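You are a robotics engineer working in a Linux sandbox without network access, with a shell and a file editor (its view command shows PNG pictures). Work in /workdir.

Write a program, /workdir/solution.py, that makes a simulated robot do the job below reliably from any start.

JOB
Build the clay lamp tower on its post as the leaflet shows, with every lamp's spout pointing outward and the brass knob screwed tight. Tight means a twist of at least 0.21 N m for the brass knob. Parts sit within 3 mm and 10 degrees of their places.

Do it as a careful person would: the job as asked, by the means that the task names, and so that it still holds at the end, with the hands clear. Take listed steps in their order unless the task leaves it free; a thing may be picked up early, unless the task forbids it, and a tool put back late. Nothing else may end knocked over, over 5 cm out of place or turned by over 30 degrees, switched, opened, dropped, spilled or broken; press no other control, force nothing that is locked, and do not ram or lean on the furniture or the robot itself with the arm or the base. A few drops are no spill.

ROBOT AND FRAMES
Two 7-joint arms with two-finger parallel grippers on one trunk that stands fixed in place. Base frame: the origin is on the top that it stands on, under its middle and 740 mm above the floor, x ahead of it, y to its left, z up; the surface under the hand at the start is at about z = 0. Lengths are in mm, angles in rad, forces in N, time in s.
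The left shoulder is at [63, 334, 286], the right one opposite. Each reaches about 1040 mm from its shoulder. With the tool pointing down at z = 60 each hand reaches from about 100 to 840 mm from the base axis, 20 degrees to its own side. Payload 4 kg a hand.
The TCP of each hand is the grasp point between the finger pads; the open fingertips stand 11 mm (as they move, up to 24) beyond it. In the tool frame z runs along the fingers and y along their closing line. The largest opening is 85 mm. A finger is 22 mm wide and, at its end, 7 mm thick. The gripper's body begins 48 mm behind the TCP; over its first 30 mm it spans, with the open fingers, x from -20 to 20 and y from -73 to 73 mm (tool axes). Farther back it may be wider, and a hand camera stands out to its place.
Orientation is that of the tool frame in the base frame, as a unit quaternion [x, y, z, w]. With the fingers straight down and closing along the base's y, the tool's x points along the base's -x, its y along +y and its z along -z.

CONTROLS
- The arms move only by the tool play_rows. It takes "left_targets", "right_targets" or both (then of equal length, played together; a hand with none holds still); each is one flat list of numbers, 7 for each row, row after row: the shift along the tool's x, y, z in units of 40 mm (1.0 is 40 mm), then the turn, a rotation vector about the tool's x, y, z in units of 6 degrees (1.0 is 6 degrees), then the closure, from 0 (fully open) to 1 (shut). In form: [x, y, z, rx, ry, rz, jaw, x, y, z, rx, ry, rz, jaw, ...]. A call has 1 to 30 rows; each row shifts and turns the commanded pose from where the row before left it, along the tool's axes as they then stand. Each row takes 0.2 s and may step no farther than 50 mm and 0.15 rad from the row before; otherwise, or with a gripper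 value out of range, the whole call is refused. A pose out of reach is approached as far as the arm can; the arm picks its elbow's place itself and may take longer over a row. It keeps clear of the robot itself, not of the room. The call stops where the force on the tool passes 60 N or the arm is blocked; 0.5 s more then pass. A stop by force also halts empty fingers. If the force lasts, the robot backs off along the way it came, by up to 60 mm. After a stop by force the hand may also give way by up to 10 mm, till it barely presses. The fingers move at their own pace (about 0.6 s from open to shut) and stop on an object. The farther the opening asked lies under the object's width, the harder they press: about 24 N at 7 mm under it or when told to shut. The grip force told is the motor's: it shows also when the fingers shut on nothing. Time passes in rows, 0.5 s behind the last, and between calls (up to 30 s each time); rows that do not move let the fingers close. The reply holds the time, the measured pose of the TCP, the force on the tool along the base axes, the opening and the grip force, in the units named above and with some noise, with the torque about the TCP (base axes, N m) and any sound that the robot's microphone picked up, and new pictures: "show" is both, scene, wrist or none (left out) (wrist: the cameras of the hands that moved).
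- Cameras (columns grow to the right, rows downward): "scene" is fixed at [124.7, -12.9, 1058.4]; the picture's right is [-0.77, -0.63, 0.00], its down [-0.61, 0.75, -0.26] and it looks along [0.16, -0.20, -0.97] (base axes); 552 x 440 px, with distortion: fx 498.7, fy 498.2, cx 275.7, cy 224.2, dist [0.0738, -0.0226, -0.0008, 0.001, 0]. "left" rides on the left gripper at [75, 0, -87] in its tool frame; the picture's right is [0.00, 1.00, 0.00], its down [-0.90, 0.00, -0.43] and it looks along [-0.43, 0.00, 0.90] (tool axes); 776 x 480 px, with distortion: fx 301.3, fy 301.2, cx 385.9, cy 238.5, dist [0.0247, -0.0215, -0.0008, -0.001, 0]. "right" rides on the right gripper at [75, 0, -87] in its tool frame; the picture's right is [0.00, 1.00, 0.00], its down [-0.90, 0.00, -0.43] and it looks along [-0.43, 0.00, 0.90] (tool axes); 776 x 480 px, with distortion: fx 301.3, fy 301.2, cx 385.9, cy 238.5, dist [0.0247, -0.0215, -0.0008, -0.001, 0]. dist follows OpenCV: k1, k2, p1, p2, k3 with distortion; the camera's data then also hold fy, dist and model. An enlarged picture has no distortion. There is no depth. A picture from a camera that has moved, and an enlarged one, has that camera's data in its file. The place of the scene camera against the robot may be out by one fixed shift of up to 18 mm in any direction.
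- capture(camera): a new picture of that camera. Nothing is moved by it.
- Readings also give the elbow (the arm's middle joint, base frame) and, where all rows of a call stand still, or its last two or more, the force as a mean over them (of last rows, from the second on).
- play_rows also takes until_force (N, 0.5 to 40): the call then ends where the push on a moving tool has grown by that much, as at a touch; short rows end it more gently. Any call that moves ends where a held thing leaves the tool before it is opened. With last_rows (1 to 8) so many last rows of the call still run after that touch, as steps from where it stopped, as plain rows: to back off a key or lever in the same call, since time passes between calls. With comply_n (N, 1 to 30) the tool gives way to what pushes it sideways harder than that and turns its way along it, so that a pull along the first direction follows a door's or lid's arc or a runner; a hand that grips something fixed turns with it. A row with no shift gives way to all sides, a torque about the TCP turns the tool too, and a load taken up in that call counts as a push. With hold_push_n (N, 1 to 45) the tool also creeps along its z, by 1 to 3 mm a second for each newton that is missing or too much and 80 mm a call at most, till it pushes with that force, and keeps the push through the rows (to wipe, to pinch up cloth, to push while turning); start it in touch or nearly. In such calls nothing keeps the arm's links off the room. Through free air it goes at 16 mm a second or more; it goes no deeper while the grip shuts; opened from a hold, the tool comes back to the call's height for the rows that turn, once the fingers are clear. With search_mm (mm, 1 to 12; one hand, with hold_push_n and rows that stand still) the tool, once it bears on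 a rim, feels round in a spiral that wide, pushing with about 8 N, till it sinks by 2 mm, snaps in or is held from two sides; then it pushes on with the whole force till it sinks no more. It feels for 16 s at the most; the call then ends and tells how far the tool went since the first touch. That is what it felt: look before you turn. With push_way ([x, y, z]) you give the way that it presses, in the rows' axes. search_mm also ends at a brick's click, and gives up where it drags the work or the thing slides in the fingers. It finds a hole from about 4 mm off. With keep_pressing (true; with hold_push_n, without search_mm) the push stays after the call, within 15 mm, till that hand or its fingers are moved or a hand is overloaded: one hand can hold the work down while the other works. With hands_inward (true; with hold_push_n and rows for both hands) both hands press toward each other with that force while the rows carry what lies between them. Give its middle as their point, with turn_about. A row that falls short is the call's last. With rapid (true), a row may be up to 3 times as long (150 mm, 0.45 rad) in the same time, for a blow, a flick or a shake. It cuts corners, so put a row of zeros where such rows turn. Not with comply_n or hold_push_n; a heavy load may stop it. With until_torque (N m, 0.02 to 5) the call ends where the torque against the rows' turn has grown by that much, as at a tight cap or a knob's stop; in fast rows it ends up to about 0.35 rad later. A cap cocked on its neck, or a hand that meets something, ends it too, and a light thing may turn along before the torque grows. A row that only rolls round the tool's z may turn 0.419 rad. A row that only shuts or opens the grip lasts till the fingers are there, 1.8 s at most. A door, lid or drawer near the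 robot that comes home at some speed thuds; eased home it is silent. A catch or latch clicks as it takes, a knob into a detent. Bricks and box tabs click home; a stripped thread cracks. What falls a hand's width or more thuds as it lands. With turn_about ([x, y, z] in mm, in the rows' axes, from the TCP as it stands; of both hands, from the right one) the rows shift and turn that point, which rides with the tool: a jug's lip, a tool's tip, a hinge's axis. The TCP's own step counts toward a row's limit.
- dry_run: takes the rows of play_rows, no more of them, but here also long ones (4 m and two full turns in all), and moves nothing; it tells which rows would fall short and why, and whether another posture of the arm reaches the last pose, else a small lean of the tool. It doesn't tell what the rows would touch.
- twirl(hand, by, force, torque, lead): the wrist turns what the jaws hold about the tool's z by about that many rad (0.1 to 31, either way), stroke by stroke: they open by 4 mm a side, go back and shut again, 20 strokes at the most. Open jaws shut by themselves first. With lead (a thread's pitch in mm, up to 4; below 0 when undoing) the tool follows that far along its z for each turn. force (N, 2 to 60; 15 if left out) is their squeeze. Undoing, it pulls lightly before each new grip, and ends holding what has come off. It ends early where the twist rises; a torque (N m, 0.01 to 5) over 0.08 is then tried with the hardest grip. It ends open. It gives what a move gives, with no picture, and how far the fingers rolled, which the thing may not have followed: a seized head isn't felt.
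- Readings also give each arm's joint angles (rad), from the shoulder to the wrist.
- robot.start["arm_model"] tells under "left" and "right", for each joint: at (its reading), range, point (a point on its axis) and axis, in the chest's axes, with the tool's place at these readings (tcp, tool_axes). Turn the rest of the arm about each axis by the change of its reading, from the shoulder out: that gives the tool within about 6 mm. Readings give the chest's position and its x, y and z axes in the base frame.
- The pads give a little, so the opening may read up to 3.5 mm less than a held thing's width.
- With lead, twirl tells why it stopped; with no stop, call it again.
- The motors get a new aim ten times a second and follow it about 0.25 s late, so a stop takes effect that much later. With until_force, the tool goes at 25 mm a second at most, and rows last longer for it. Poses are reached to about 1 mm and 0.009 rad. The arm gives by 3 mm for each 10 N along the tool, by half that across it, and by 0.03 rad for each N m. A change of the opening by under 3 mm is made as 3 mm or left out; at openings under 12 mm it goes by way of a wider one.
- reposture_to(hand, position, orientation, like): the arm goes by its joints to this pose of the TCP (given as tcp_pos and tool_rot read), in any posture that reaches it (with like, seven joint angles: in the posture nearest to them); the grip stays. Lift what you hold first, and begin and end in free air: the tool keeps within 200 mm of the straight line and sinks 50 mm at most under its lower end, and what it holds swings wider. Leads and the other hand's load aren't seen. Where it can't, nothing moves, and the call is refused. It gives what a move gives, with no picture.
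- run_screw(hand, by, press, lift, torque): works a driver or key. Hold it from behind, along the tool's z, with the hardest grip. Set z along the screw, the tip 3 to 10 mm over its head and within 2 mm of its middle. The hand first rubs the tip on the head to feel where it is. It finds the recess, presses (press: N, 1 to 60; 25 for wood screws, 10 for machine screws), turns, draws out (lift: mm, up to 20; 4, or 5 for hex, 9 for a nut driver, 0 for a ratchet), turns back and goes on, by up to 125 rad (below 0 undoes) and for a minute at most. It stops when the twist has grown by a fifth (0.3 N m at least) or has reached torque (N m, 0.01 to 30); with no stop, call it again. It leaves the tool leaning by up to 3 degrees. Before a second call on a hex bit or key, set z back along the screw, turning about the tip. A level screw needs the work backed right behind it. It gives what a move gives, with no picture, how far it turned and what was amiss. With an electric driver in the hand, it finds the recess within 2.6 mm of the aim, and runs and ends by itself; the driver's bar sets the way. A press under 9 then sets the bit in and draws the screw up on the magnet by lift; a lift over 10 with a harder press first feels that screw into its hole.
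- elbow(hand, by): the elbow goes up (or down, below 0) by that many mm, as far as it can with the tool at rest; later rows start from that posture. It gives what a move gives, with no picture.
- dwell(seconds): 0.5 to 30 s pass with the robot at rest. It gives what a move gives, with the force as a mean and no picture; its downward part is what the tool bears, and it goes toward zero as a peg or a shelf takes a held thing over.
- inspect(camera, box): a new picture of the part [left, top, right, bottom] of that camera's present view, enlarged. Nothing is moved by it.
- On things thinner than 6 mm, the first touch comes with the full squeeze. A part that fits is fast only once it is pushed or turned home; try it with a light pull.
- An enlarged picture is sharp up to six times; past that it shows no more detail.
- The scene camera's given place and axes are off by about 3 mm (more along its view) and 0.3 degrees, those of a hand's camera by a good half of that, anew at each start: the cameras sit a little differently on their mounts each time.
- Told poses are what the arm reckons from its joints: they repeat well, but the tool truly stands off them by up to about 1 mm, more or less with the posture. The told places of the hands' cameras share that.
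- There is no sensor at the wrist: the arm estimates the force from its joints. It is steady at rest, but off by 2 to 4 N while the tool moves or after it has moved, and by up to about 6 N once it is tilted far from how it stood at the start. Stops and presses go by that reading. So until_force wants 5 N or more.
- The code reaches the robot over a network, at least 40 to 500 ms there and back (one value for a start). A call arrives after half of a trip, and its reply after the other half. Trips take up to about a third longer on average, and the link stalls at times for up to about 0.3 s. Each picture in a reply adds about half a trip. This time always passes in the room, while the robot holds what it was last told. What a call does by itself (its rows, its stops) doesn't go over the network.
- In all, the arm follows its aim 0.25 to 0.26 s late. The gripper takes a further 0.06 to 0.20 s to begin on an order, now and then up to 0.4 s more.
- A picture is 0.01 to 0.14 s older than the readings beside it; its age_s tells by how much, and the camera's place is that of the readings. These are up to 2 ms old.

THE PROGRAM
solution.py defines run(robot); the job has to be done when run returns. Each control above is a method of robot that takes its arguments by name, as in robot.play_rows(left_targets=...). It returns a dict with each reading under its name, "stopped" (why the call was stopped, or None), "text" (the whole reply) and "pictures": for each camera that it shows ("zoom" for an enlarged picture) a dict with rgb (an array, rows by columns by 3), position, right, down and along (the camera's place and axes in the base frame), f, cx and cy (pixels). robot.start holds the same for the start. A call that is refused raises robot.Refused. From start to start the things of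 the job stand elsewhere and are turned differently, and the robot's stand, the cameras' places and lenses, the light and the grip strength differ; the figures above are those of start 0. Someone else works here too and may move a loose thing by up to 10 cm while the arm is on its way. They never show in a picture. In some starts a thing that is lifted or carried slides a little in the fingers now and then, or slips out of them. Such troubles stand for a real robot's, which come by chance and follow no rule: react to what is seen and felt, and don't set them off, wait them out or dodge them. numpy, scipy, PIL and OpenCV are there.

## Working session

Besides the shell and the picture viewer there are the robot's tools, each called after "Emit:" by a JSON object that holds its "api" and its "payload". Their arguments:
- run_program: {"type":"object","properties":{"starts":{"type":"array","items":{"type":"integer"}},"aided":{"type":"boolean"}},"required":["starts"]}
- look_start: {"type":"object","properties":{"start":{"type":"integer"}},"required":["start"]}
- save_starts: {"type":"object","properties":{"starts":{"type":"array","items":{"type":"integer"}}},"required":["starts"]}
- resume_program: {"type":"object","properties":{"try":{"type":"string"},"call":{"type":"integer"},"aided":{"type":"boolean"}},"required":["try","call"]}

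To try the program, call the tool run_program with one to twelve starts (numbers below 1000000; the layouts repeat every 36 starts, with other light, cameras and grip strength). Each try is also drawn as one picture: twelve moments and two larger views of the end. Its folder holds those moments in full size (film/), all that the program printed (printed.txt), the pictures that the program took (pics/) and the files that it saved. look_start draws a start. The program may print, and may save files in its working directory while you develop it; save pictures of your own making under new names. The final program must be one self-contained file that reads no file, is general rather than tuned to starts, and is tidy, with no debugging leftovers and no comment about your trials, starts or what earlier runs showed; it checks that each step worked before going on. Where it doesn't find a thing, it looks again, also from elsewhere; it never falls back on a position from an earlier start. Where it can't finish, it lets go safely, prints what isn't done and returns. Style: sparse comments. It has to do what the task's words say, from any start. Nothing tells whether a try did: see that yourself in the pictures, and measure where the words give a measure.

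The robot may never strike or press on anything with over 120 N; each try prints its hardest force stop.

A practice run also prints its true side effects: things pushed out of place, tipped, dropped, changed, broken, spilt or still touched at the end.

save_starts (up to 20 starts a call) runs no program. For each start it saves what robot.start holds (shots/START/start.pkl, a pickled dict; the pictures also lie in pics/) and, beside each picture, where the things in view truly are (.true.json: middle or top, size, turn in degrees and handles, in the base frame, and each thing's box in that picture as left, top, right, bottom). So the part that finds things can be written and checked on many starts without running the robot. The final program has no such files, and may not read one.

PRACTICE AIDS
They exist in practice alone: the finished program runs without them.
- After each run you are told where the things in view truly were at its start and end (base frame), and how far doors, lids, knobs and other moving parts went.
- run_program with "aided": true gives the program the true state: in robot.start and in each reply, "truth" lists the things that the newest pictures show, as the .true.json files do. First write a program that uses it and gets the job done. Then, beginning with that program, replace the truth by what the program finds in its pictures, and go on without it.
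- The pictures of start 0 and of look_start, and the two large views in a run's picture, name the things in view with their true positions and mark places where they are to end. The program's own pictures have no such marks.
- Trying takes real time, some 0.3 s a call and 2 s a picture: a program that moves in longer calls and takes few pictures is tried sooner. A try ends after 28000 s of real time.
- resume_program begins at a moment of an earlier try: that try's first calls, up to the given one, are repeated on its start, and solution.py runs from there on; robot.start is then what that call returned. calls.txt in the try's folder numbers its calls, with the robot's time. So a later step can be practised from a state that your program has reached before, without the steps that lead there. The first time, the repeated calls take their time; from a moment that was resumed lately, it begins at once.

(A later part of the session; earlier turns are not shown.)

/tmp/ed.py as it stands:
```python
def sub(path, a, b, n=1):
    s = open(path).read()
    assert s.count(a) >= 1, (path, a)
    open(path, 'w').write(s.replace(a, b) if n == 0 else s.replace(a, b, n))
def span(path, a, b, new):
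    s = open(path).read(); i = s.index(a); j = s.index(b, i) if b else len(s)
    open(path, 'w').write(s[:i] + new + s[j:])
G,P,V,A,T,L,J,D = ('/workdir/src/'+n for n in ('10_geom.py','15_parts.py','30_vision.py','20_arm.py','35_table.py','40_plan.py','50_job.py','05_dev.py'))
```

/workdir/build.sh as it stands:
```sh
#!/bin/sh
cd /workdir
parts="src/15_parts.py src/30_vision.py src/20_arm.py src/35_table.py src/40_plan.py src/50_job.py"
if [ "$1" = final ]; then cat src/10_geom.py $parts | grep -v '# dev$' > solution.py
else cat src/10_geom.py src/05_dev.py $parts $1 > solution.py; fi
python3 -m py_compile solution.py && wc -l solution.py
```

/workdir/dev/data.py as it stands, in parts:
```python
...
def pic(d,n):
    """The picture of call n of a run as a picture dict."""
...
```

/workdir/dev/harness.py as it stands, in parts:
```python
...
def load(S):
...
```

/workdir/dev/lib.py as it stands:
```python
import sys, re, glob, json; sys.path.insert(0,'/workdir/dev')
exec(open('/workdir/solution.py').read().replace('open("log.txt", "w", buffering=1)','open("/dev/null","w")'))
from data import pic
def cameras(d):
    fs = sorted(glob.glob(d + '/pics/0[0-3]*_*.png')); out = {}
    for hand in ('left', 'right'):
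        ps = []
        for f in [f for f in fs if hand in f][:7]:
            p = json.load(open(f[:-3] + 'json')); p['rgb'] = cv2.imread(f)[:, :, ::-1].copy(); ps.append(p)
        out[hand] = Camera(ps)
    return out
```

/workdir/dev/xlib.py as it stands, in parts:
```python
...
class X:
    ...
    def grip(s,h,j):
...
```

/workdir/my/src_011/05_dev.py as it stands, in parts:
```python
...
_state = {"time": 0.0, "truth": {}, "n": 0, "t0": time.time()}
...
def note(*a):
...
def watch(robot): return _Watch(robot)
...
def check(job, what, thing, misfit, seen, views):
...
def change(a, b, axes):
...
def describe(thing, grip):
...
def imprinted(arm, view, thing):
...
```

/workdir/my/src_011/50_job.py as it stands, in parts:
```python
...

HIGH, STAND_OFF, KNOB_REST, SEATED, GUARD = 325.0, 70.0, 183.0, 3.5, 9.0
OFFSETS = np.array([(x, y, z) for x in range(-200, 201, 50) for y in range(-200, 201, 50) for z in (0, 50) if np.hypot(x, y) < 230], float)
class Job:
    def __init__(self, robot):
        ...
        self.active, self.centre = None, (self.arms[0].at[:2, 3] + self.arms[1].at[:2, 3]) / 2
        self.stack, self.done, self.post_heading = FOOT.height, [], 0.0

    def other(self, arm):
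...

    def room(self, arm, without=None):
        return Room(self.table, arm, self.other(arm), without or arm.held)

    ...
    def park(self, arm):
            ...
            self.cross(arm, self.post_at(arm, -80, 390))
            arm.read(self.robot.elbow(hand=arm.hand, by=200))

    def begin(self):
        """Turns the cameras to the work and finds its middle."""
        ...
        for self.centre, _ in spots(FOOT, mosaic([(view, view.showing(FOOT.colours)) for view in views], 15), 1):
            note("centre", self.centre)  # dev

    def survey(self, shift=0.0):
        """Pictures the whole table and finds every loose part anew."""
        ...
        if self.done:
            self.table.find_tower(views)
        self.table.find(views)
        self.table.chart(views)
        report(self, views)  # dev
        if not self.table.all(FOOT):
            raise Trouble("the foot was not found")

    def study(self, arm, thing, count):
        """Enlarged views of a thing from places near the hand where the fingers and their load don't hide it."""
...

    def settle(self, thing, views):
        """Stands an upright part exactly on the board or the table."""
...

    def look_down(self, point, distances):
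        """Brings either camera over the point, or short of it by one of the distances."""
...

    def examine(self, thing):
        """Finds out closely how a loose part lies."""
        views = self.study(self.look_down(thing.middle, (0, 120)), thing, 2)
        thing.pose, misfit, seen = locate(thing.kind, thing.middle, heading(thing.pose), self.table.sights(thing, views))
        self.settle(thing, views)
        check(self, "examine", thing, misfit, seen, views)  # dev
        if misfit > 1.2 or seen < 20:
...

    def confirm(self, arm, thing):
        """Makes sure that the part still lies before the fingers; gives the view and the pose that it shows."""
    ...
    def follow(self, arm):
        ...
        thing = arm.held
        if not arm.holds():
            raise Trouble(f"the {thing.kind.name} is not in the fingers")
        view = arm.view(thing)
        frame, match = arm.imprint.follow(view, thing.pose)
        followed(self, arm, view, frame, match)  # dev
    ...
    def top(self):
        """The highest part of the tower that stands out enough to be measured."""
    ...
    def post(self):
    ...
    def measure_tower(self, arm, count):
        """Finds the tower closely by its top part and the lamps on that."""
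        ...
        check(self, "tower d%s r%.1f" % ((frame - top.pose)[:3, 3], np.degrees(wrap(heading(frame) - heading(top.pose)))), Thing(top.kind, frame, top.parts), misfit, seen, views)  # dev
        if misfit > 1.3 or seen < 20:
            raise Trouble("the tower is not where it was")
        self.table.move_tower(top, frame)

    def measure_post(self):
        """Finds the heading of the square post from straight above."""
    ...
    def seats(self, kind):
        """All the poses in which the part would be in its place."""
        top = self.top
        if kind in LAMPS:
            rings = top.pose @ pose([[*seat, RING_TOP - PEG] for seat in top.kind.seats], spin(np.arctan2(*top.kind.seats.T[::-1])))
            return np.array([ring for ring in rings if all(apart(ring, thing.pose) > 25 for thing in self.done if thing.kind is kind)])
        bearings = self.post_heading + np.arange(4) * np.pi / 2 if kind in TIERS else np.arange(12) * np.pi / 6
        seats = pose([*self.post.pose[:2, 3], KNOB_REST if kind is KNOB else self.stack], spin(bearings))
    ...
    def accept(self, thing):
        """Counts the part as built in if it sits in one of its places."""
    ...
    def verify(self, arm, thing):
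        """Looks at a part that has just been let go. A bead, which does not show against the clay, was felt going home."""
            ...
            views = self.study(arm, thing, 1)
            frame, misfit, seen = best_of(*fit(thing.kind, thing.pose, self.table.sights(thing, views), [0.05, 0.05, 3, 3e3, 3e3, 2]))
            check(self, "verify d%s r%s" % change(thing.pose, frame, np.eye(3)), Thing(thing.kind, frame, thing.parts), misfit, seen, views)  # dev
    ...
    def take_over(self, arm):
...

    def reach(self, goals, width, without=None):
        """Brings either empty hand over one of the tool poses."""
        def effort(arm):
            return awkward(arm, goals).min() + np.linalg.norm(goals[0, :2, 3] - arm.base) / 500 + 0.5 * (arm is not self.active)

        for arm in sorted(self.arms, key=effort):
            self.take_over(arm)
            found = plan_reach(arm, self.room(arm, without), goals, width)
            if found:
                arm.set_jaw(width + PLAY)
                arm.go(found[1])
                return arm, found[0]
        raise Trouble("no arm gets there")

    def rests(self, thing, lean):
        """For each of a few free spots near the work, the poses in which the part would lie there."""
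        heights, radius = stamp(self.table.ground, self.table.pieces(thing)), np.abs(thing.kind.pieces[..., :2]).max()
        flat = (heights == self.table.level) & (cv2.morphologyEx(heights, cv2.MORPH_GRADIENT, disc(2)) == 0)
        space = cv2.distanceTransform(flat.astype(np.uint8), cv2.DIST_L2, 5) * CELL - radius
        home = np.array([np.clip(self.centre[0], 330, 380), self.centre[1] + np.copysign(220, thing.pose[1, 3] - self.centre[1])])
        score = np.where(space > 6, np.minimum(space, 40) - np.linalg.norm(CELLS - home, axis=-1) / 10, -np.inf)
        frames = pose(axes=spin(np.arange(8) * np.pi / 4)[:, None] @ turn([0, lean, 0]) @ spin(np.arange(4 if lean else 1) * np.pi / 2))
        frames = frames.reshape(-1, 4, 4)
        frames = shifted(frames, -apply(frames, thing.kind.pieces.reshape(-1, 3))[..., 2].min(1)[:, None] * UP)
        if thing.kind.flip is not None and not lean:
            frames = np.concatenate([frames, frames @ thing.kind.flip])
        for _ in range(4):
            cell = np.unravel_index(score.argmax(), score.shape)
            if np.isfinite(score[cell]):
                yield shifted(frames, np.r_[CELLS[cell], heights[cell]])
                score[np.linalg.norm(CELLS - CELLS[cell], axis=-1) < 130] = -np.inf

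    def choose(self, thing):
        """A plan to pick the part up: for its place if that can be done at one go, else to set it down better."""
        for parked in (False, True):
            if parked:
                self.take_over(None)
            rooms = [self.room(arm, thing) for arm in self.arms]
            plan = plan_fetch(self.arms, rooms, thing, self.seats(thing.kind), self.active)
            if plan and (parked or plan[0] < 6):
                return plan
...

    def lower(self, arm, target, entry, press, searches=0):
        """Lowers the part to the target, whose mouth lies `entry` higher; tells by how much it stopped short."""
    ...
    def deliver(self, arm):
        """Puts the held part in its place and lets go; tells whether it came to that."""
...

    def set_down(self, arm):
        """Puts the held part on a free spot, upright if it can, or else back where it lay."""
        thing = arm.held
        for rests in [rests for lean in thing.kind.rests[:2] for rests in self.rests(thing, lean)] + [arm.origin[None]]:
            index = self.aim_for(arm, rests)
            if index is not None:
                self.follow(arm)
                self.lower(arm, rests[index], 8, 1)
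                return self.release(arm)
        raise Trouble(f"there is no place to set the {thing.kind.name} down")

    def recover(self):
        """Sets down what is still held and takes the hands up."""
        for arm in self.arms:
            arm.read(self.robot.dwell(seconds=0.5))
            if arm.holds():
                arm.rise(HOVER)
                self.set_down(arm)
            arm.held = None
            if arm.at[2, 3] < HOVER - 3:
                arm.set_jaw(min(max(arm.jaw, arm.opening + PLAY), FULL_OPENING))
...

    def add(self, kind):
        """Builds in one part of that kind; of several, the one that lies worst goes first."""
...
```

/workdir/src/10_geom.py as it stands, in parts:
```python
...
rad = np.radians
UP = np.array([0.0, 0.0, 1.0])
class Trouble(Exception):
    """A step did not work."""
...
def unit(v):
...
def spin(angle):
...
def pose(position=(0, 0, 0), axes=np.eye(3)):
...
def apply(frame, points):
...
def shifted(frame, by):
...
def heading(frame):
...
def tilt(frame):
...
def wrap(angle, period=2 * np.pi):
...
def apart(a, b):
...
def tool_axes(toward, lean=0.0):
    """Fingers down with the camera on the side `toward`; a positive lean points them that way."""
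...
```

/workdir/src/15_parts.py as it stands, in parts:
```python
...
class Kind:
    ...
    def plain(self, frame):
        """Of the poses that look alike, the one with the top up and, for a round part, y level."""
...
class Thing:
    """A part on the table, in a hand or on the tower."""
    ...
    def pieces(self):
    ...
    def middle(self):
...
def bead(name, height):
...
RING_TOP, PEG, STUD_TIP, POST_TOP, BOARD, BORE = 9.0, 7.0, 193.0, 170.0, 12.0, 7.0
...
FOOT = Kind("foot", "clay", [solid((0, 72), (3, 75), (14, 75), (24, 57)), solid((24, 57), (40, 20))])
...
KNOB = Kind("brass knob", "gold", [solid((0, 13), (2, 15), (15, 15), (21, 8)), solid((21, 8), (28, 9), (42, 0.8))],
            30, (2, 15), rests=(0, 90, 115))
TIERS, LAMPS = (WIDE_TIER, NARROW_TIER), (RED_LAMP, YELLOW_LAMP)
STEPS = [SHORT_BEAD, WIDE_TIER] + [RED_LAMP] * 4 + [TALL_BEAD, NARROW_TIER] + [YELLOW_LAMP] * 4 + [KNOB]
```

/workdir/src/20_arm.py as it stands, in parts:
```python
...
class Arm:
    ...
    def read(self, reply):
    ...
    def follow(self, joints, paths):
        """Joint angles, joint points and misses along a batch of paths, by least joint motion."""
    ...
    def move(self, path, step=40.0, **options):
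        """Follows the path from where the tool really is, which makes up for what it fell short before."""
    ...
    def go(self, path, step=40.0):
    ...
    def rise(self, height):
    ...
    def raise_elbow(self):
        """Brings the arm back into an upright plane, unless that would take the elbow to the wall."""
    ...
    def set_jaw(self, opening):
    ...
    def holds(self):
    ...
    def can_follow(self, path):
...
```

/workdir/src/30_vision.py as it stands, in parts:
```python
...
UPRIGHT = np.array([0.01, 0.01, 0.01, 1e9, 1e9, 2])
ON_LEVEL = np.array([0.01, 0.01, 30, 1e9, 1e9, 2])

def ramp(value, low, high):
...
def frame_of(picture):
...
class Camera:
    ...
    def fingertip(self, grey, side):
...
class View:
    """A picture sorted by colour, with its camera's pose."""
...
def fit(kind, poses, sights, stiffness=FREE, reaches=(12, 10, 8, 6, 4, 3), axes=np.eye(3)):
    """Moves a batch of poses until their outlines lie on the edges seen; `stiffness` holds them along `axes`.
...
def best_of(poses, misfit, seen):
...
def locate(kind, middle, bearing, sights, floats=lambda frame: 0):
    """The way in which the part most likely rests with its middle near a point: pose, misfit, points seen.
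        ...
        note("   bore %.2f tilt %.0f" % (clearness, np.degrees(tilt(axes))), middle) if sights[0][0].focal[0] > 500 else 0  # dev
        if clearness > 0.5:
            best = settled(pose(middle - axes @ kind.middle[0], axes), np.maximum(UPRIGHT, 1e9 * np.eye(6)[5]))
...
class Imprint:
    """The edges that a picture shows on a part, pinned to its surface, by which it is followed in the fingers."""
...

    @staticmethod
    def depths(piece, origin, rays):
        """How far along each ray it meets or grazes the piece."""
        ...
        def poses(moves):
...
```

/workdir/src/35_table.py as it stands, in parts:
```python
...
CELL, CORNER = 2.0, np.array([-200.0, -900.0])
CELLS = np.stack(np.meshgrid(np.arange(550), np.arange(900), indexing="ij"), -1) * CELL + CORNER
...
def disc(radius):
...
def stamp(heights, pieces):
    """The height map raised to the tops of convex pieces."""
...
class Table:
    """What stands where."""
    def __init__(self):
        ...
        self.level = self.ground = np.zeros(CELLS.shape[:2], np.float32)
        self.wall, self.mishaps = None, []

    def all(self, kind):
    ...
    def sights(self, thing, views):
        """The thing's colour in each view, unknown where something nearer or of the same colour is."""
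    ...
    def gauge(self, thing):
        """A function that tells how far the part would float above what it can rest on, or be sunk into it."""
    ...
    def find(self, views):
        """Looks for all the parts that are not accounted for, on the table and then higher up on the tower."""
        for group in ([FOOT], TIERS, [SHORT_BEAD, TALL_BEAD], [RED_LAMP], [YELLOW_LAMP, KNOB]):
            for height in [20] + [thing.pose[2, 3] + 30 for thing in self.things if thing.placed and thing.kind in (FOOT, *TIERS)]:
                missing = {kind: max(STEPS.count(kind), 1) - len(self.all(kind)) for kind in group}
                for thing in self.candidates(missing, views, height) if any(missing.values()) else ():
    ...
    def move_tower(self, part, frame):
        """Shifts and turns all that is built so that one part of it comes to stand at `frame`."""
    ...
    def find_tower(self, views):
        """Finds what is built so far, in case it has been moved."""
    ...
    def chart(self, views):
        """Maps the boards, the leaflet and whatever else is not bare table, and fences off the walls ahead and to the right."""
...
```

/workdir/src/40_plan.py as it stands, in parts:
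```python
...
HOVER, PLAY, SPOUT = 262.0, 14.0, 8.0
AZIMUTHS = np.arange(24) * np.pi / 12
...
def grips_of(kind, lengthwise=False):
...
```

```bash
cd /workdir && cat > /tmp/e.py <<'EOF'
import sys; sys.path.insert(0,'/tmp')
from ed import *
span(J,'    def room(self','    def begin(','''    def room(self, arm, without=None, slack=0):
        """With a part in hand the room is a little wider, so that a plan once begun still fits."""
        return Room(self.table, arm, self.other(arm), without or arm.held, 2 if arm.held else slack)

    def todo(self):
        steps = list(STEPS)
        for thing in self.done:
            steps.remove(thing.kind)
        return steps

    # ------------------------------------------------------------ looking

    def post_at(self, arm, ahead, aside):
        """A pose high over the work, with the hand straight down and the camera ahead."""
        point = np.array([np.clip(self.centre[0], 300, 400) + ahead, self.centre[1] + arm.side * aside]) - arm.base
        least = 340 if arm.base[1] - arm.wall < 200 else 220
        return pose([*(arm.base + unit(point) * np.clip(np.linalg.norm(point), least, 570)), HIGH], tool_axes(0.0))

    def cross(self, arm, goal):
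        """Takes an empty hand up and over to a high pose."""
        arm.rise(HOVER)
        for height in (HIGH, HIGH, 295, HOVER):
            routes = Routes(arm, arm.joints, shifted(arm.at, UP * (height - arm.at[2, 3])), goal[None])
            path = routes.paths[0, :Routes.ACROSS]
            if np.isfinite(routes.cost[0]) and arm.can_follow(path):
                return arm.go(path)
            arm.raise_elbow()
        note("   reposture", arm.hand, arm.joints, arm.at[:3, 3], goal[:3, 3], routes.cost)  # dev
        arm.move(shifted(arm.at, UP * (HIGH - arm.at[2, 3])), 25)
        arm.read(self.robot.reposture_to(hand=arm.hand, position=goal[:3, 3].tolist(), like=[0, 0.3, 0, 1.6, 0, 1.2, 0],
                                         orientation=Rotation.from_matrix(goal[:3, :3]).as_quat().tolist()))

    def park(self, arm):
        goal = self.post_at(arm, -80, max(470, 520 - self.centre[1]) if arm.side > 0 else 470)
        if apart(arm.at, goal) > 10:
            self.cross(arm, goal)
            arm.raise_elbow()

''')
sub(J,'''            arm.read(self.robot.elbow(hand=arm.hand, by=200))
            arm.pictures.append''','''            arm.raise_elbow()
            arm.pictures.append''')
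sub(J,'''            note("centre", self.centre)  # dev
''','''            note("centre", self.centre)  # dev
            self.arms[1].wall = self.centre[1] - 610
''')
sub(J,'''            self.table.find_tower(views)
        self.table.find(views)
        self.table.chart(views)
''','''            self.table.find_tower(views)
            for lamp in [thing for thing in self.done if thing.kind in LAMPS and self.table.is_gone(thing, views)]:
                self.done.remove(lamp)
                self.table.things.remove(lamp)
        self.table.find(views)
        self.table.chart(views)
        self.arms[1].wall = self.table.wall
''')
sub(T,'self.wall, self.mishaps = None, []','self.wall, self.mishaps = -np.inf, []')
sub(T,'''    @staticmethod
    def how_well''','''    def is_gone(self, thing, views):
        """Whether a part that was in its place has clearly been knocked out of it."""
        near = sorted(self.sights(thing, views), key=lambda sight: -self.how_well(sight, thing.middle))[:3]
        frame, misfit, seen = best_of(*fit(thing.kind, thing.pose, near, NEARLY_LEVEL))
        note("   still there?", thing.kind.name, "m%.2f n%d d%s r%s" % (misfit, seen, *change(thing.pose, frame, np.eye(3))))  # dev
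        return seen > 15 and (misfit > 1.8 or apart(frame, thing.pose) > 7 or abs(wrap(heading(frame) - heading(thing.pose))) > rad(18))

    @staticmethod
    def how_well''')
sub(T,'''            for height in [20] + [thing.pose[2, 3] + 30 for thing in self.things if thing.placed and thing.kind in (FOOT, *TIERS)]:
''','''            ledges = [thing.pose[2, 3] + 30 for thing in self.things if thing.placed and thing.kind in (FOOT, *TIERS)]
            for height in [20] + ledges + [POST_TOP + 12] * bool(ledges):
''')
sub(V,'ON_LEVEL = ','NEARLY_LEVEL = np.array([0.05, 0.05, 3, 3e3, 3e3, 2])\nON_LEVEL = ')
sub(J,'[0.05, 0.05, 3, 3e3, 3e3, 2]','NEARLY_LEVEL')
span(J,'    def settle(','    def look_down(','')
sub(J,'''        thing.pose, misfit, seen = locate(thing.kind, thing.middle, heading(thing.pose), self.table.sights(thing, views))
        self.settle(thing, views)
''','''        sights = self.table.sights(thing, views)
        thing.pose, misfit, seen = locate(thing.kind, thing.middle, heading(thing.pose), sights, self.table.gauge(thing))
''')
sub(J,'''        if misfit > 1.3 or seen < 20:
            raise Trouble("the tower is not where it was")
        self.table.move_tower(top, frame)
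''','''        if seen >= 20 and misfit <= 1.3:
            self.table.move_tower(top, frame)
        elif seen >= 20 or not arm.held or apart(frame, top.pose) > 8:
            raise Trouble("the tower is not where it was")
''')
sub(J,'''        top = self.top
        if kind in LAMPS:
            rings = top.pose @ pose([[*seat, RING_TOP - PEG] for seat in top.kind.seats], spin(np.arctan2(*top.kind.seats.T[::-1])))
''','''        if kind in LAMPS:
            tier = self.table.all(TIERS[LAMPS.index(kind)])[0]
            rings = tier.pose @ pose([[*seat, RING_TOP - PEG] for seat in tier.kind.seats], spin(np.arctan2(*tier.kind.seats.T[::-1])))
''')
span(J,'    def reach(self','    def lower(','''    def reach(self, goals, width, without=None):
        """Brings either empty hand over one of the tool poses."""
        def effort(arm):
            return awkward(arm, goals).min() + np.linalg.norm(goals[0, :2, 3] - arm.base) / 500 + 0.5 * (arm is not self.active)

        for arm in sorted(self.arms, key=effort):
            self.take_over(arm)
            arm.raise_elbow()
            found = plan_reach(arm, self.room(arm, without), goals, width)
            if found:
                arm.set_jaw(width + PLAY)
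                arm.go(found[1])
                return arm, found[0]
        raise Trouble("no arm gets there")

    def free_spots(self, thing):
        """A few places near the work where the part can be set down with room round it."""
        heights, radius = stamp(self.table.ground, self.table.pieces(thing)), np.abs(thing.kind.pieces[..., :2]).max()
        flat = (heights == self.table.level) & (cv2.morphologyEx(heights, cv2.MORPH_GRADIENT, disc(2)) == 0)
        space = cv2.distanceTransform(flat.astype(np.uint8), cv2.DIST_L2, 5) * CELL - radius
        away = np.min([np.linalg.norm(CELLS - [np.clip(self.centre[0], 350, 390), self.centre[1] + side], axis=-1) for side in (-240, 240)], 0)
        score = np.minimum(space, 45) - away / 10 - np.linalg.norm(CELLS - thing.middle[:2], axis=-1) / 50
        score[space < 8] = -np.inf
        for arm in self.arms:
            score -= 40 * ramp(np.linalg.norm(CELLS - arm.base, axis=-1), 330, 230)
        for _ in range(5):
            cell = np.unravel_index(score.argmax(), score.shape)
            if np.isfinite(score[cell]):
                yield np.r_[CELLS[cell], heights[cell]]
                score[np.linalg.norm(CELLS - CELLS[cell], axis=-1) < 110] = -np.inf

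    def choose(self, thing):
        """A plan to pick the part up for its place, or else to set it down better. What goes on the post must stand first."""
        ready = thing.kind in LAMPS or tilt(thing.pose) < 0.01
        rooms = lambda slack=0: [self.room(arm, thing, slack) for arm in self.arms]
        dump_state(self, thing)  # dev
        for limit in (6, np.inf):
            plan = plan_fetch(self.arms, rooms(), thing, self.seats(thing.kind), self.active) if ready else plan_shift(self.arms, rooms(), thing, self.active)
            if plan and plan.cost < limit:
                return plan
            self.take_over(None)
        plan = plan_shift(self.arms, rooms(), thing, None) or plan_shift(self.arms, rooms(2), thing, None)
        if not plan:
            raise Trouble(f"there is no way to take the {thing.kind.name}")
        return plan

    def descend(self, arm, goal, what):
        """Lowers the open fingers round a part."""
        arm.go(shifted(goal, UP * 45), 15)
        if not arm.move(goal, 5, until_force=GUARD) and arm.at[2, 3] > goal[2, 3] + 2:
            self.table.mishaps.append(goal)
            raise Trouble(f"the fingers met something on the way to the {what}")

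    def fetch(self, thing, plan):
        kind, arm, goal = thing.kind, plan.arm, thing.pose @ plan.grip
        note("plan", kind.name, arm.hand, "cost %.1f" % plan.cost, "direct" if plan.direct else "SHIFT w%d" % plan.width, describe(thing, plan.grip))  # dev
        self.take_over(arm)
        arm.set_jaw(plan.width + PLAY)
        arm.go(plan.path)
        arm.go(shifted(goal, UP * STAND_OFF), 30)
        self.confirm(arm, thing)
        self.descend(arm, goal, kind.name)
        view, thing.pose = self.confirm(arm, thing)
        arm.imprint, arm.origin = Imprint(view, thing, arm.at), thing.pose
        imprinted(arm, view, thing)  # dev
        arm.set_jaw(kind.width - 8)
        note("   gripped", arm.opening, arm.squeeze, arm.at[:3, 3] - goal[:3, 3], arm.force)  # dev
        if not kind.width - 5 < arm.opening < max(plan.width, kind.width) + 5 or arm.squeeze < 5:
            self.table.mishaps.append(goal)
            raise Trouble(f"the fingers missed the {kind.name}")
        arm.held, arm.grip, centre = thing, np.linalg.inv(arm.at) @ thing.pose, np.mean(kind.band) * UP[None]
        arm.grip[1, 3] += (apply(np.linalg.inv(plan.grip), centre) - apply(arm.grip, centre))[0, 1]
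        arm.go(shifted(arm.at, UP * 20), 8)
        arm.rise(HOVER)

    def aim_for(self, arm, targets, cost=0.0):
        """Carries the part over the best of the targets and tells which that is."""
        plan = lambda: plan_reach(arm, self.room(arm), targets @ np.linalg.inv(arm.grip), max(arm.held.kind.width, arm.opening), cost)
        found = plan() or arm.raise_elbow() or plan()
        if found:
            arm.go(found[1])
            return found[0]

    def release(self, arm):
        arm.set_jaw(max(arm.held.kind.width, round(arm.opening)) + PLAY)
        arm.held = None
        arm.go(shifted(arm.at, UP * 25), 8)
        arm.rise(HOVER)

''')
sub(J,'''            if not arm.holds():
                raise Trouble(f"the {kind.name} left the fingers")
            if short < SEATED:
''','''            if not arm.holds() and short > entry - 8:
                raise Trouble(f"the {kind.name} left the fingers")
            if short < SEATED or not arm.holds():
''')
span(J,'    def set_down(','    def recover(','''    def set_down(self, arm):
        """Puts the held part on a free spot, upright if it can, or else back where it lay."""
        thing, target = arm.held, arm.origin
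        self.follow(arm)
        tools, cost = (part[0] for part in ways_down(thing.kind, np.linalg.inv(arm.grip)[None], arm.opening))
        rests, cost = pose(axes=spin(AZIMUTHS))[:, None] @ tools @ arm.grip, np.tile(cost, len(AZIMUTHS))
        spots = np.reshape(list(self.free_spots(thing)), (-1, 3))
        rests = np.reshape([shifted(rests, spot) for spot in spots], (-1, 4, 4))
        cost = (cost + 0.4 * np.arange(len(spots))[:, None]).ravel()
        index = self.aim_for(arm, np.concatenate([rests, [target]]), np.r_[cost, 20])
        if index is None:
            raise Trouble(f"there is no place to set the {thing.kind.name} down")
        target = rests[index] if index < len(rests) else target
        note("   set down at", target[:3, 3], "tilt %.0f" % np.degrees(tilt(target)))  # dev
        self.follow(arm)
        self.lower(arm, target, 8, 1)
        self.release(arm)
        thing.pose = thing.kind.plain(target)

''')
span(J,'    def add(self',None,'''    def close_in(self, thing, grips):
        """Puts the open fingers round a part that is on the post."""
        goals = lambda: pose([*self.post.pose[:2, 3], thing.pose[2, 3]]) @ grips
        arm, _ = self.reach(goals(), thing.kind.width, thing)
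        self.measure_tower(arm, 2)
        arm, index = self.reach(goals(), thing.kind.width, thing)
        self.descend(arm, goals()[index], thing.kind.name)
        return arm

    def feel_for_bead(self, kind):
        """A bead that has fallen onto the post does not show against the clay; the fingers can tell."""
        bead, (grips, cost) = Thing(kind, self.seats(kind)[0]), grips_of(kind)
        arm = self.close_in(bead, grips[cost < 0.5])
        arm.held, arm.grip = bead, np.linalg.inv(arm.at) @ bead.pose
        arm.set_jaw(kind.width - 8)
        found = arm.holds()
        self.release(arm)
        if found:
            bead.pose = self.seats(kind)[0]
            self.table.things.append(bead)
        return found and self.accept(bead)

    def add(self, attempt):
        """Builds in the next part; of several alike, the one that lies worst goes first."""
        kind, thing = self.todo()[0], None
        loose = [thing for thing in self.table.all(kind) if not thing.placed]
        if not loose:
            if kind.flip is not None and attempt and self.feel_for_bead(kind):
                return
            raise Trouble(f"no {kind.name} was found")
        thing = sorted(loose, key=lambda thing: -tilt(thing.pose) - 4 * (thing.middle[2] > 45))[attempt // 2 % len(loose)]
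        for _ in range(5):
            if kind in TIERS:
                self.measure_post()
            self.examine(thing)
            if self.accept(thing):
                return
            plan = self.choose(thing)
            self.fetch(thing, plan)
            if not (plan.direct and self.deliver(plan.arm)):
                self.set_down(plan.arm)
            elif self.verify(plan.arm, thing):
                return
        raise Trouble(f"the {kind.name} would not go into its place")

    def twirl(self, arm, by, **options):
        reply = arm.read(self.robot.twirl(hand=arm.hand, by=by, force=15, lead=np.sign(by) * PITCH, **options))
        note("   twirl", reply["stopped"], arm.at[:3, 3] - self.post.pose[:3, 3], arm.opening, arm.force, reply.get("fingers rolled"))  # dev
        arm.aim, arm.jaw = arm.at, None
        return "torque" in (reply["stopped"] or "")

    def tighten(self, attempt):
        """Screws the knob down until the twist is there, and looks whether it has come down onto the tier."""
        knob, home = self.table.all(KNOB)[0], self.stack - KNOB.height
        knob.pose[2, 3] = home
        arm = self.close_in(knob, pose(UP * (8 + fingertip(KNOB.width)), tool_axes(AZIMUTHS)))
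        if attempt and self.jammed:
            self.twirl(arm, -2 * np.pi)
        tight = any(self.twirl(arm, 31, torque=TWIST) for _ in range(5))
        arm.set_jaw(KNOB.width + PLAY)
        arm.go(shifted(arm.at, UP * 25), 8)
        arm.rise(HOVER)
        views = self.study(arm, knob, 2)
        frame, misfit, seen = best_of(*fit(KNOB, knob.pose, self.table.sights(knob, views), UPRIGHT))
        check(self, "tight %s" % frame[:3, 3], Thing(KNOB, frame, knob.parts), misfit, seen, views)  # dev
        self.jammed = tight and misfit < 1.2 and frame[2, 3] > home + 3.5
        if self.jammed or not tight:
            raise Trouble("the knob did not go down tight")

    def insist(self, step):
        """Does a step; after trouble it tidies up, looks at the whole table again and starts the step anew."""
        for attempt in range(ATTEMPTS):
            try:
                if attempt:
                    self.recover()
                    self.survey((-40, 0, 40)[attempt % 3])
                return step(attempt)
            except (Trouble, self.robot.Refused) as trouble:
                print(f"Trouble: {trouble}")
                note("TROUBLE", trouble)  # dev
                failure = trouble
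        raise failure

    def build(self):
        self.begin()
        self.insist(lambda attempt: attempt or self.survey())
        if ONLY_LOOK: return look_only(self)  # dev
        for _ in range(2 * len(STEPS)):
            if not self.todo():
                self.insist(self.tighten)
                if not self.todo():
                    return
            self.insist(self.add)
            note("DONE", self.done[-1].kind.name, "real %.0f" % (time.time() - _state["t0"]), "rss", peak())  # dev
        raise Trouble("parts keep coming out of their places")


def run(robot):
    robot = watch(robot)  # dev
    job = Job(robot)
    try:
        job.build()
    except (Trouble, robot.Refused) as trouble:
        left = [kind.name for kind in job.todo()] + ["tightening the knob"]
        print(f"Not finished, as {trouble}. Still to do: {', '.join(left)}.")
    try:
        job.recover()
        job.take_over(None)
    except (Trouble, robot.Refused) as trouble:
        print(f"The hands could not be taken aside: {trouble}.")
''')
sub(J,'HIGH, STAND_OFF, KNOB_REST, SEATED, GUARD = 325.0, 70.0, 183.0, 3.5, 9.0','HIGH, STAND_OFF, KNOB_REST, SEATED = 325.0, 70.0, 183.0, 3.5\nGUARD, TWIST, PITCH, ATTEMPTS = 9.0, 0.32, 1.0, 7')
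sub(J,'self.stack, self.done, self.post_heading = FOOT.height, [], 0.0','self.stack, self.done, self.post_heading, self.jammed = FOOT.height, [], 0.0, False')
sub(J,'kind, thing = self.todo()[0], None','kind = self.todo()[0]')
open(D,'a').write('''ONLY_LOOK = False
def peak():
    import resource; return resource.getrusage(resource.RUSAGE_SELF).ru_maxrss // 1024
def dump_state(job, thing=None, name=None):
    t = job.table
    with open(name or "state_%04d.pkl" % _state["n"], "wb") as f:
        pickle.dump(dict(things=[(x.kind.name, x.pose, x.placed) for x in t.things], ground=cv2.imencode(".png", (t.ground * 10).astype("u2"))[1], level=cv2.imencode(".png", (t.level * 10).astype("u2"))[1],
                         wall=t.wall, centre=job.centre, joints=[a.joints for a in job.arms], at=[a.at for a in job.arms], thing=t.things.index(thing) if thing else None,
                         done=[t.things.index(x) for x in job.done], stack=job.stack, post_heading=job.post_heading), f)
def look_only(job):
    for th in sorted((x for x in job.table.things if not x.placed), key=lambda x: x.middle[1]):
        try: job.examine(th)
        except (Trouble, job.robot.Refused) as e: note("TROUBLE", e, th.middle); job.recover()
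    try: job.measure_post()
    except (Trouble, job.robot.Refused) as e: note("TROUBLE", e)
    job.take_over(None); dump_state(job, name="state.pkl"); note("rss", peak())
''')
EOF
python3 /tmp/e.py && ./build.sh && cat > /tmp/t.py <<'EOF'
exec(open('/workdir/dev/lib.py').read())
_log=sys.stdout
import ast
for d,n,name,mid,true in [('runs/011_start22',51,'short bead',[518,205,17],32),('runs/011_start22',135,'short bead',None,0),('runs/011_start35',316,'tall bead',[490,-103,35],0),('runs/011_start35',425,'tall bead',[497,-75,20],90),('runs/011_start3',660,'brass knob',[343,-555,33],0),('runs/011_start3',698,'brass knob',[343,-555,33],0),('runs/011_start3',742,'brass knob',[343,-555,33],0)]:
    S=d.split('start')[-1]; st=pickle.load(open(f'my/state_{S}.pkl','rb')); t=Table(); t.level=st['level']
    cams=cameras(d); ins=[int(l.split()[0]) for l in open(d+'/calls.txt') if l.split()[-1]=='inspect' and int(l.split()[0])<=n][-2:]
    ps=[pic(d,k) for k in ins]
    if mid is None:
        (a,b),(u,v)=[np.array(p['position']) for p in ps],[frame_of(p)[:3,:3]@np.r_[(388-p['cx'])/p['f'],(240-p['cy'])/p['f'],1] for p in ps]
        s=np.linalg.lstsq(np.column_stack([u,-v]),b-a,rcond=None)[0]; mid=a+s[0]*u
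    hand='left' if mid[1]>-100 else 'right'
    if S=='35': hand='left'
    views=[View(cams[hand],p) for p in ps]; kind={k.name:k for k in STEPS}[name]; th=Thing(kind,pose(np.array(mid)-kind.middle[0]))
    t0=time.time(); P,m,seen=locate(kind,np.array(mid,float),0.0,t.sights(th,views),t.gauge(th)); th.pose=P
    print(d,n,name,th.middle,'tilt %.0f/%d m%.2f'%(np.degrees(tilt(P)),true,m),seen,'%.1fs'%(time.time()-t0))
EOF
python3 /tmp/t.py
```

```text
1600 solution.py
    0    bore 1.82 tilt 32 [518.4 204.5  14. ]
    0    bore 1.99 tilt 32 [518.4 203.4  19.1]
    0    bore 1.99 tilt 32 [518.4 203.4  19.1]
runs/011_start22 51 short bead [518.4 203.4  19.1] tilt 32/32 m0.50 64 0.3s
    0    bore 1.96 tilt 0 [ 394.4 -112.7   27.9]
    0    bore 2.00 tilt 0 [ 394.3 -113.    26. ]
    0    bore 2.00 tilt 0 [ 394.3 -113.    26. ]
runs/011_start22 135 short bead [ 394.3 -113.    26. ] tilt 0/0 m0.50 64 0.2s
    0    bore 1.94 tilt 0 [ 493.  -106.9   35. ]
    0    bore 1.94 tilt 0 [ 493.  -106.9   35. ]
    0    bore 1.94 tilt 0 [ 493.  -106.9   35. ]
runs/011_start35 316 tall bead [ 493.  -106.9   35. ] tilt 0/0 m0.23 64 0.2s
    0    bore 0.64 tilt 84 [496.9 -76.7  21.8]
    0    bore 0.59 tilt 84 [497.2 -76.6  21.5]
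    0    bore 0.66 tilt 90 [497.  -76.7  21.5]
runs/011_start35 425 tall bead [497.4 -76.4  20. ] tilt 90/90 m0.66 64 0.2s
runs/011_start3 660 brass knob [ 341.9 -554.4   33. ] tilt 0/0 m0.84 71 0.1s
runs/011_start3 698 brass knob [ 342.1 -554.8   33. ] tilt 0/0 m0.53 59 0.1s
runs/011_start3 742 brass knob [ 342.  -554.8   33. ] tilt 0/0 m0.56 61 0.1s
```

```bash
cd /workdir && python3 - <<'EOF'
import sys; sys.path.insert(0,'/tmp')
from ed import *
sub(V,'if clearness > 0.5:','if clearness > 0.9:')
EOF
echo "ONLY_LOOK = True" > /tmp/look.py; ./build.sh /tmp/look.py; tail -3 solution.py
```

```text
1601 solution.py
    except (Trouble, robot.Refused) as trouble:
        print(f"The hands could not be taken aside: {trouble}.")
ONLY_LOOK = True
```

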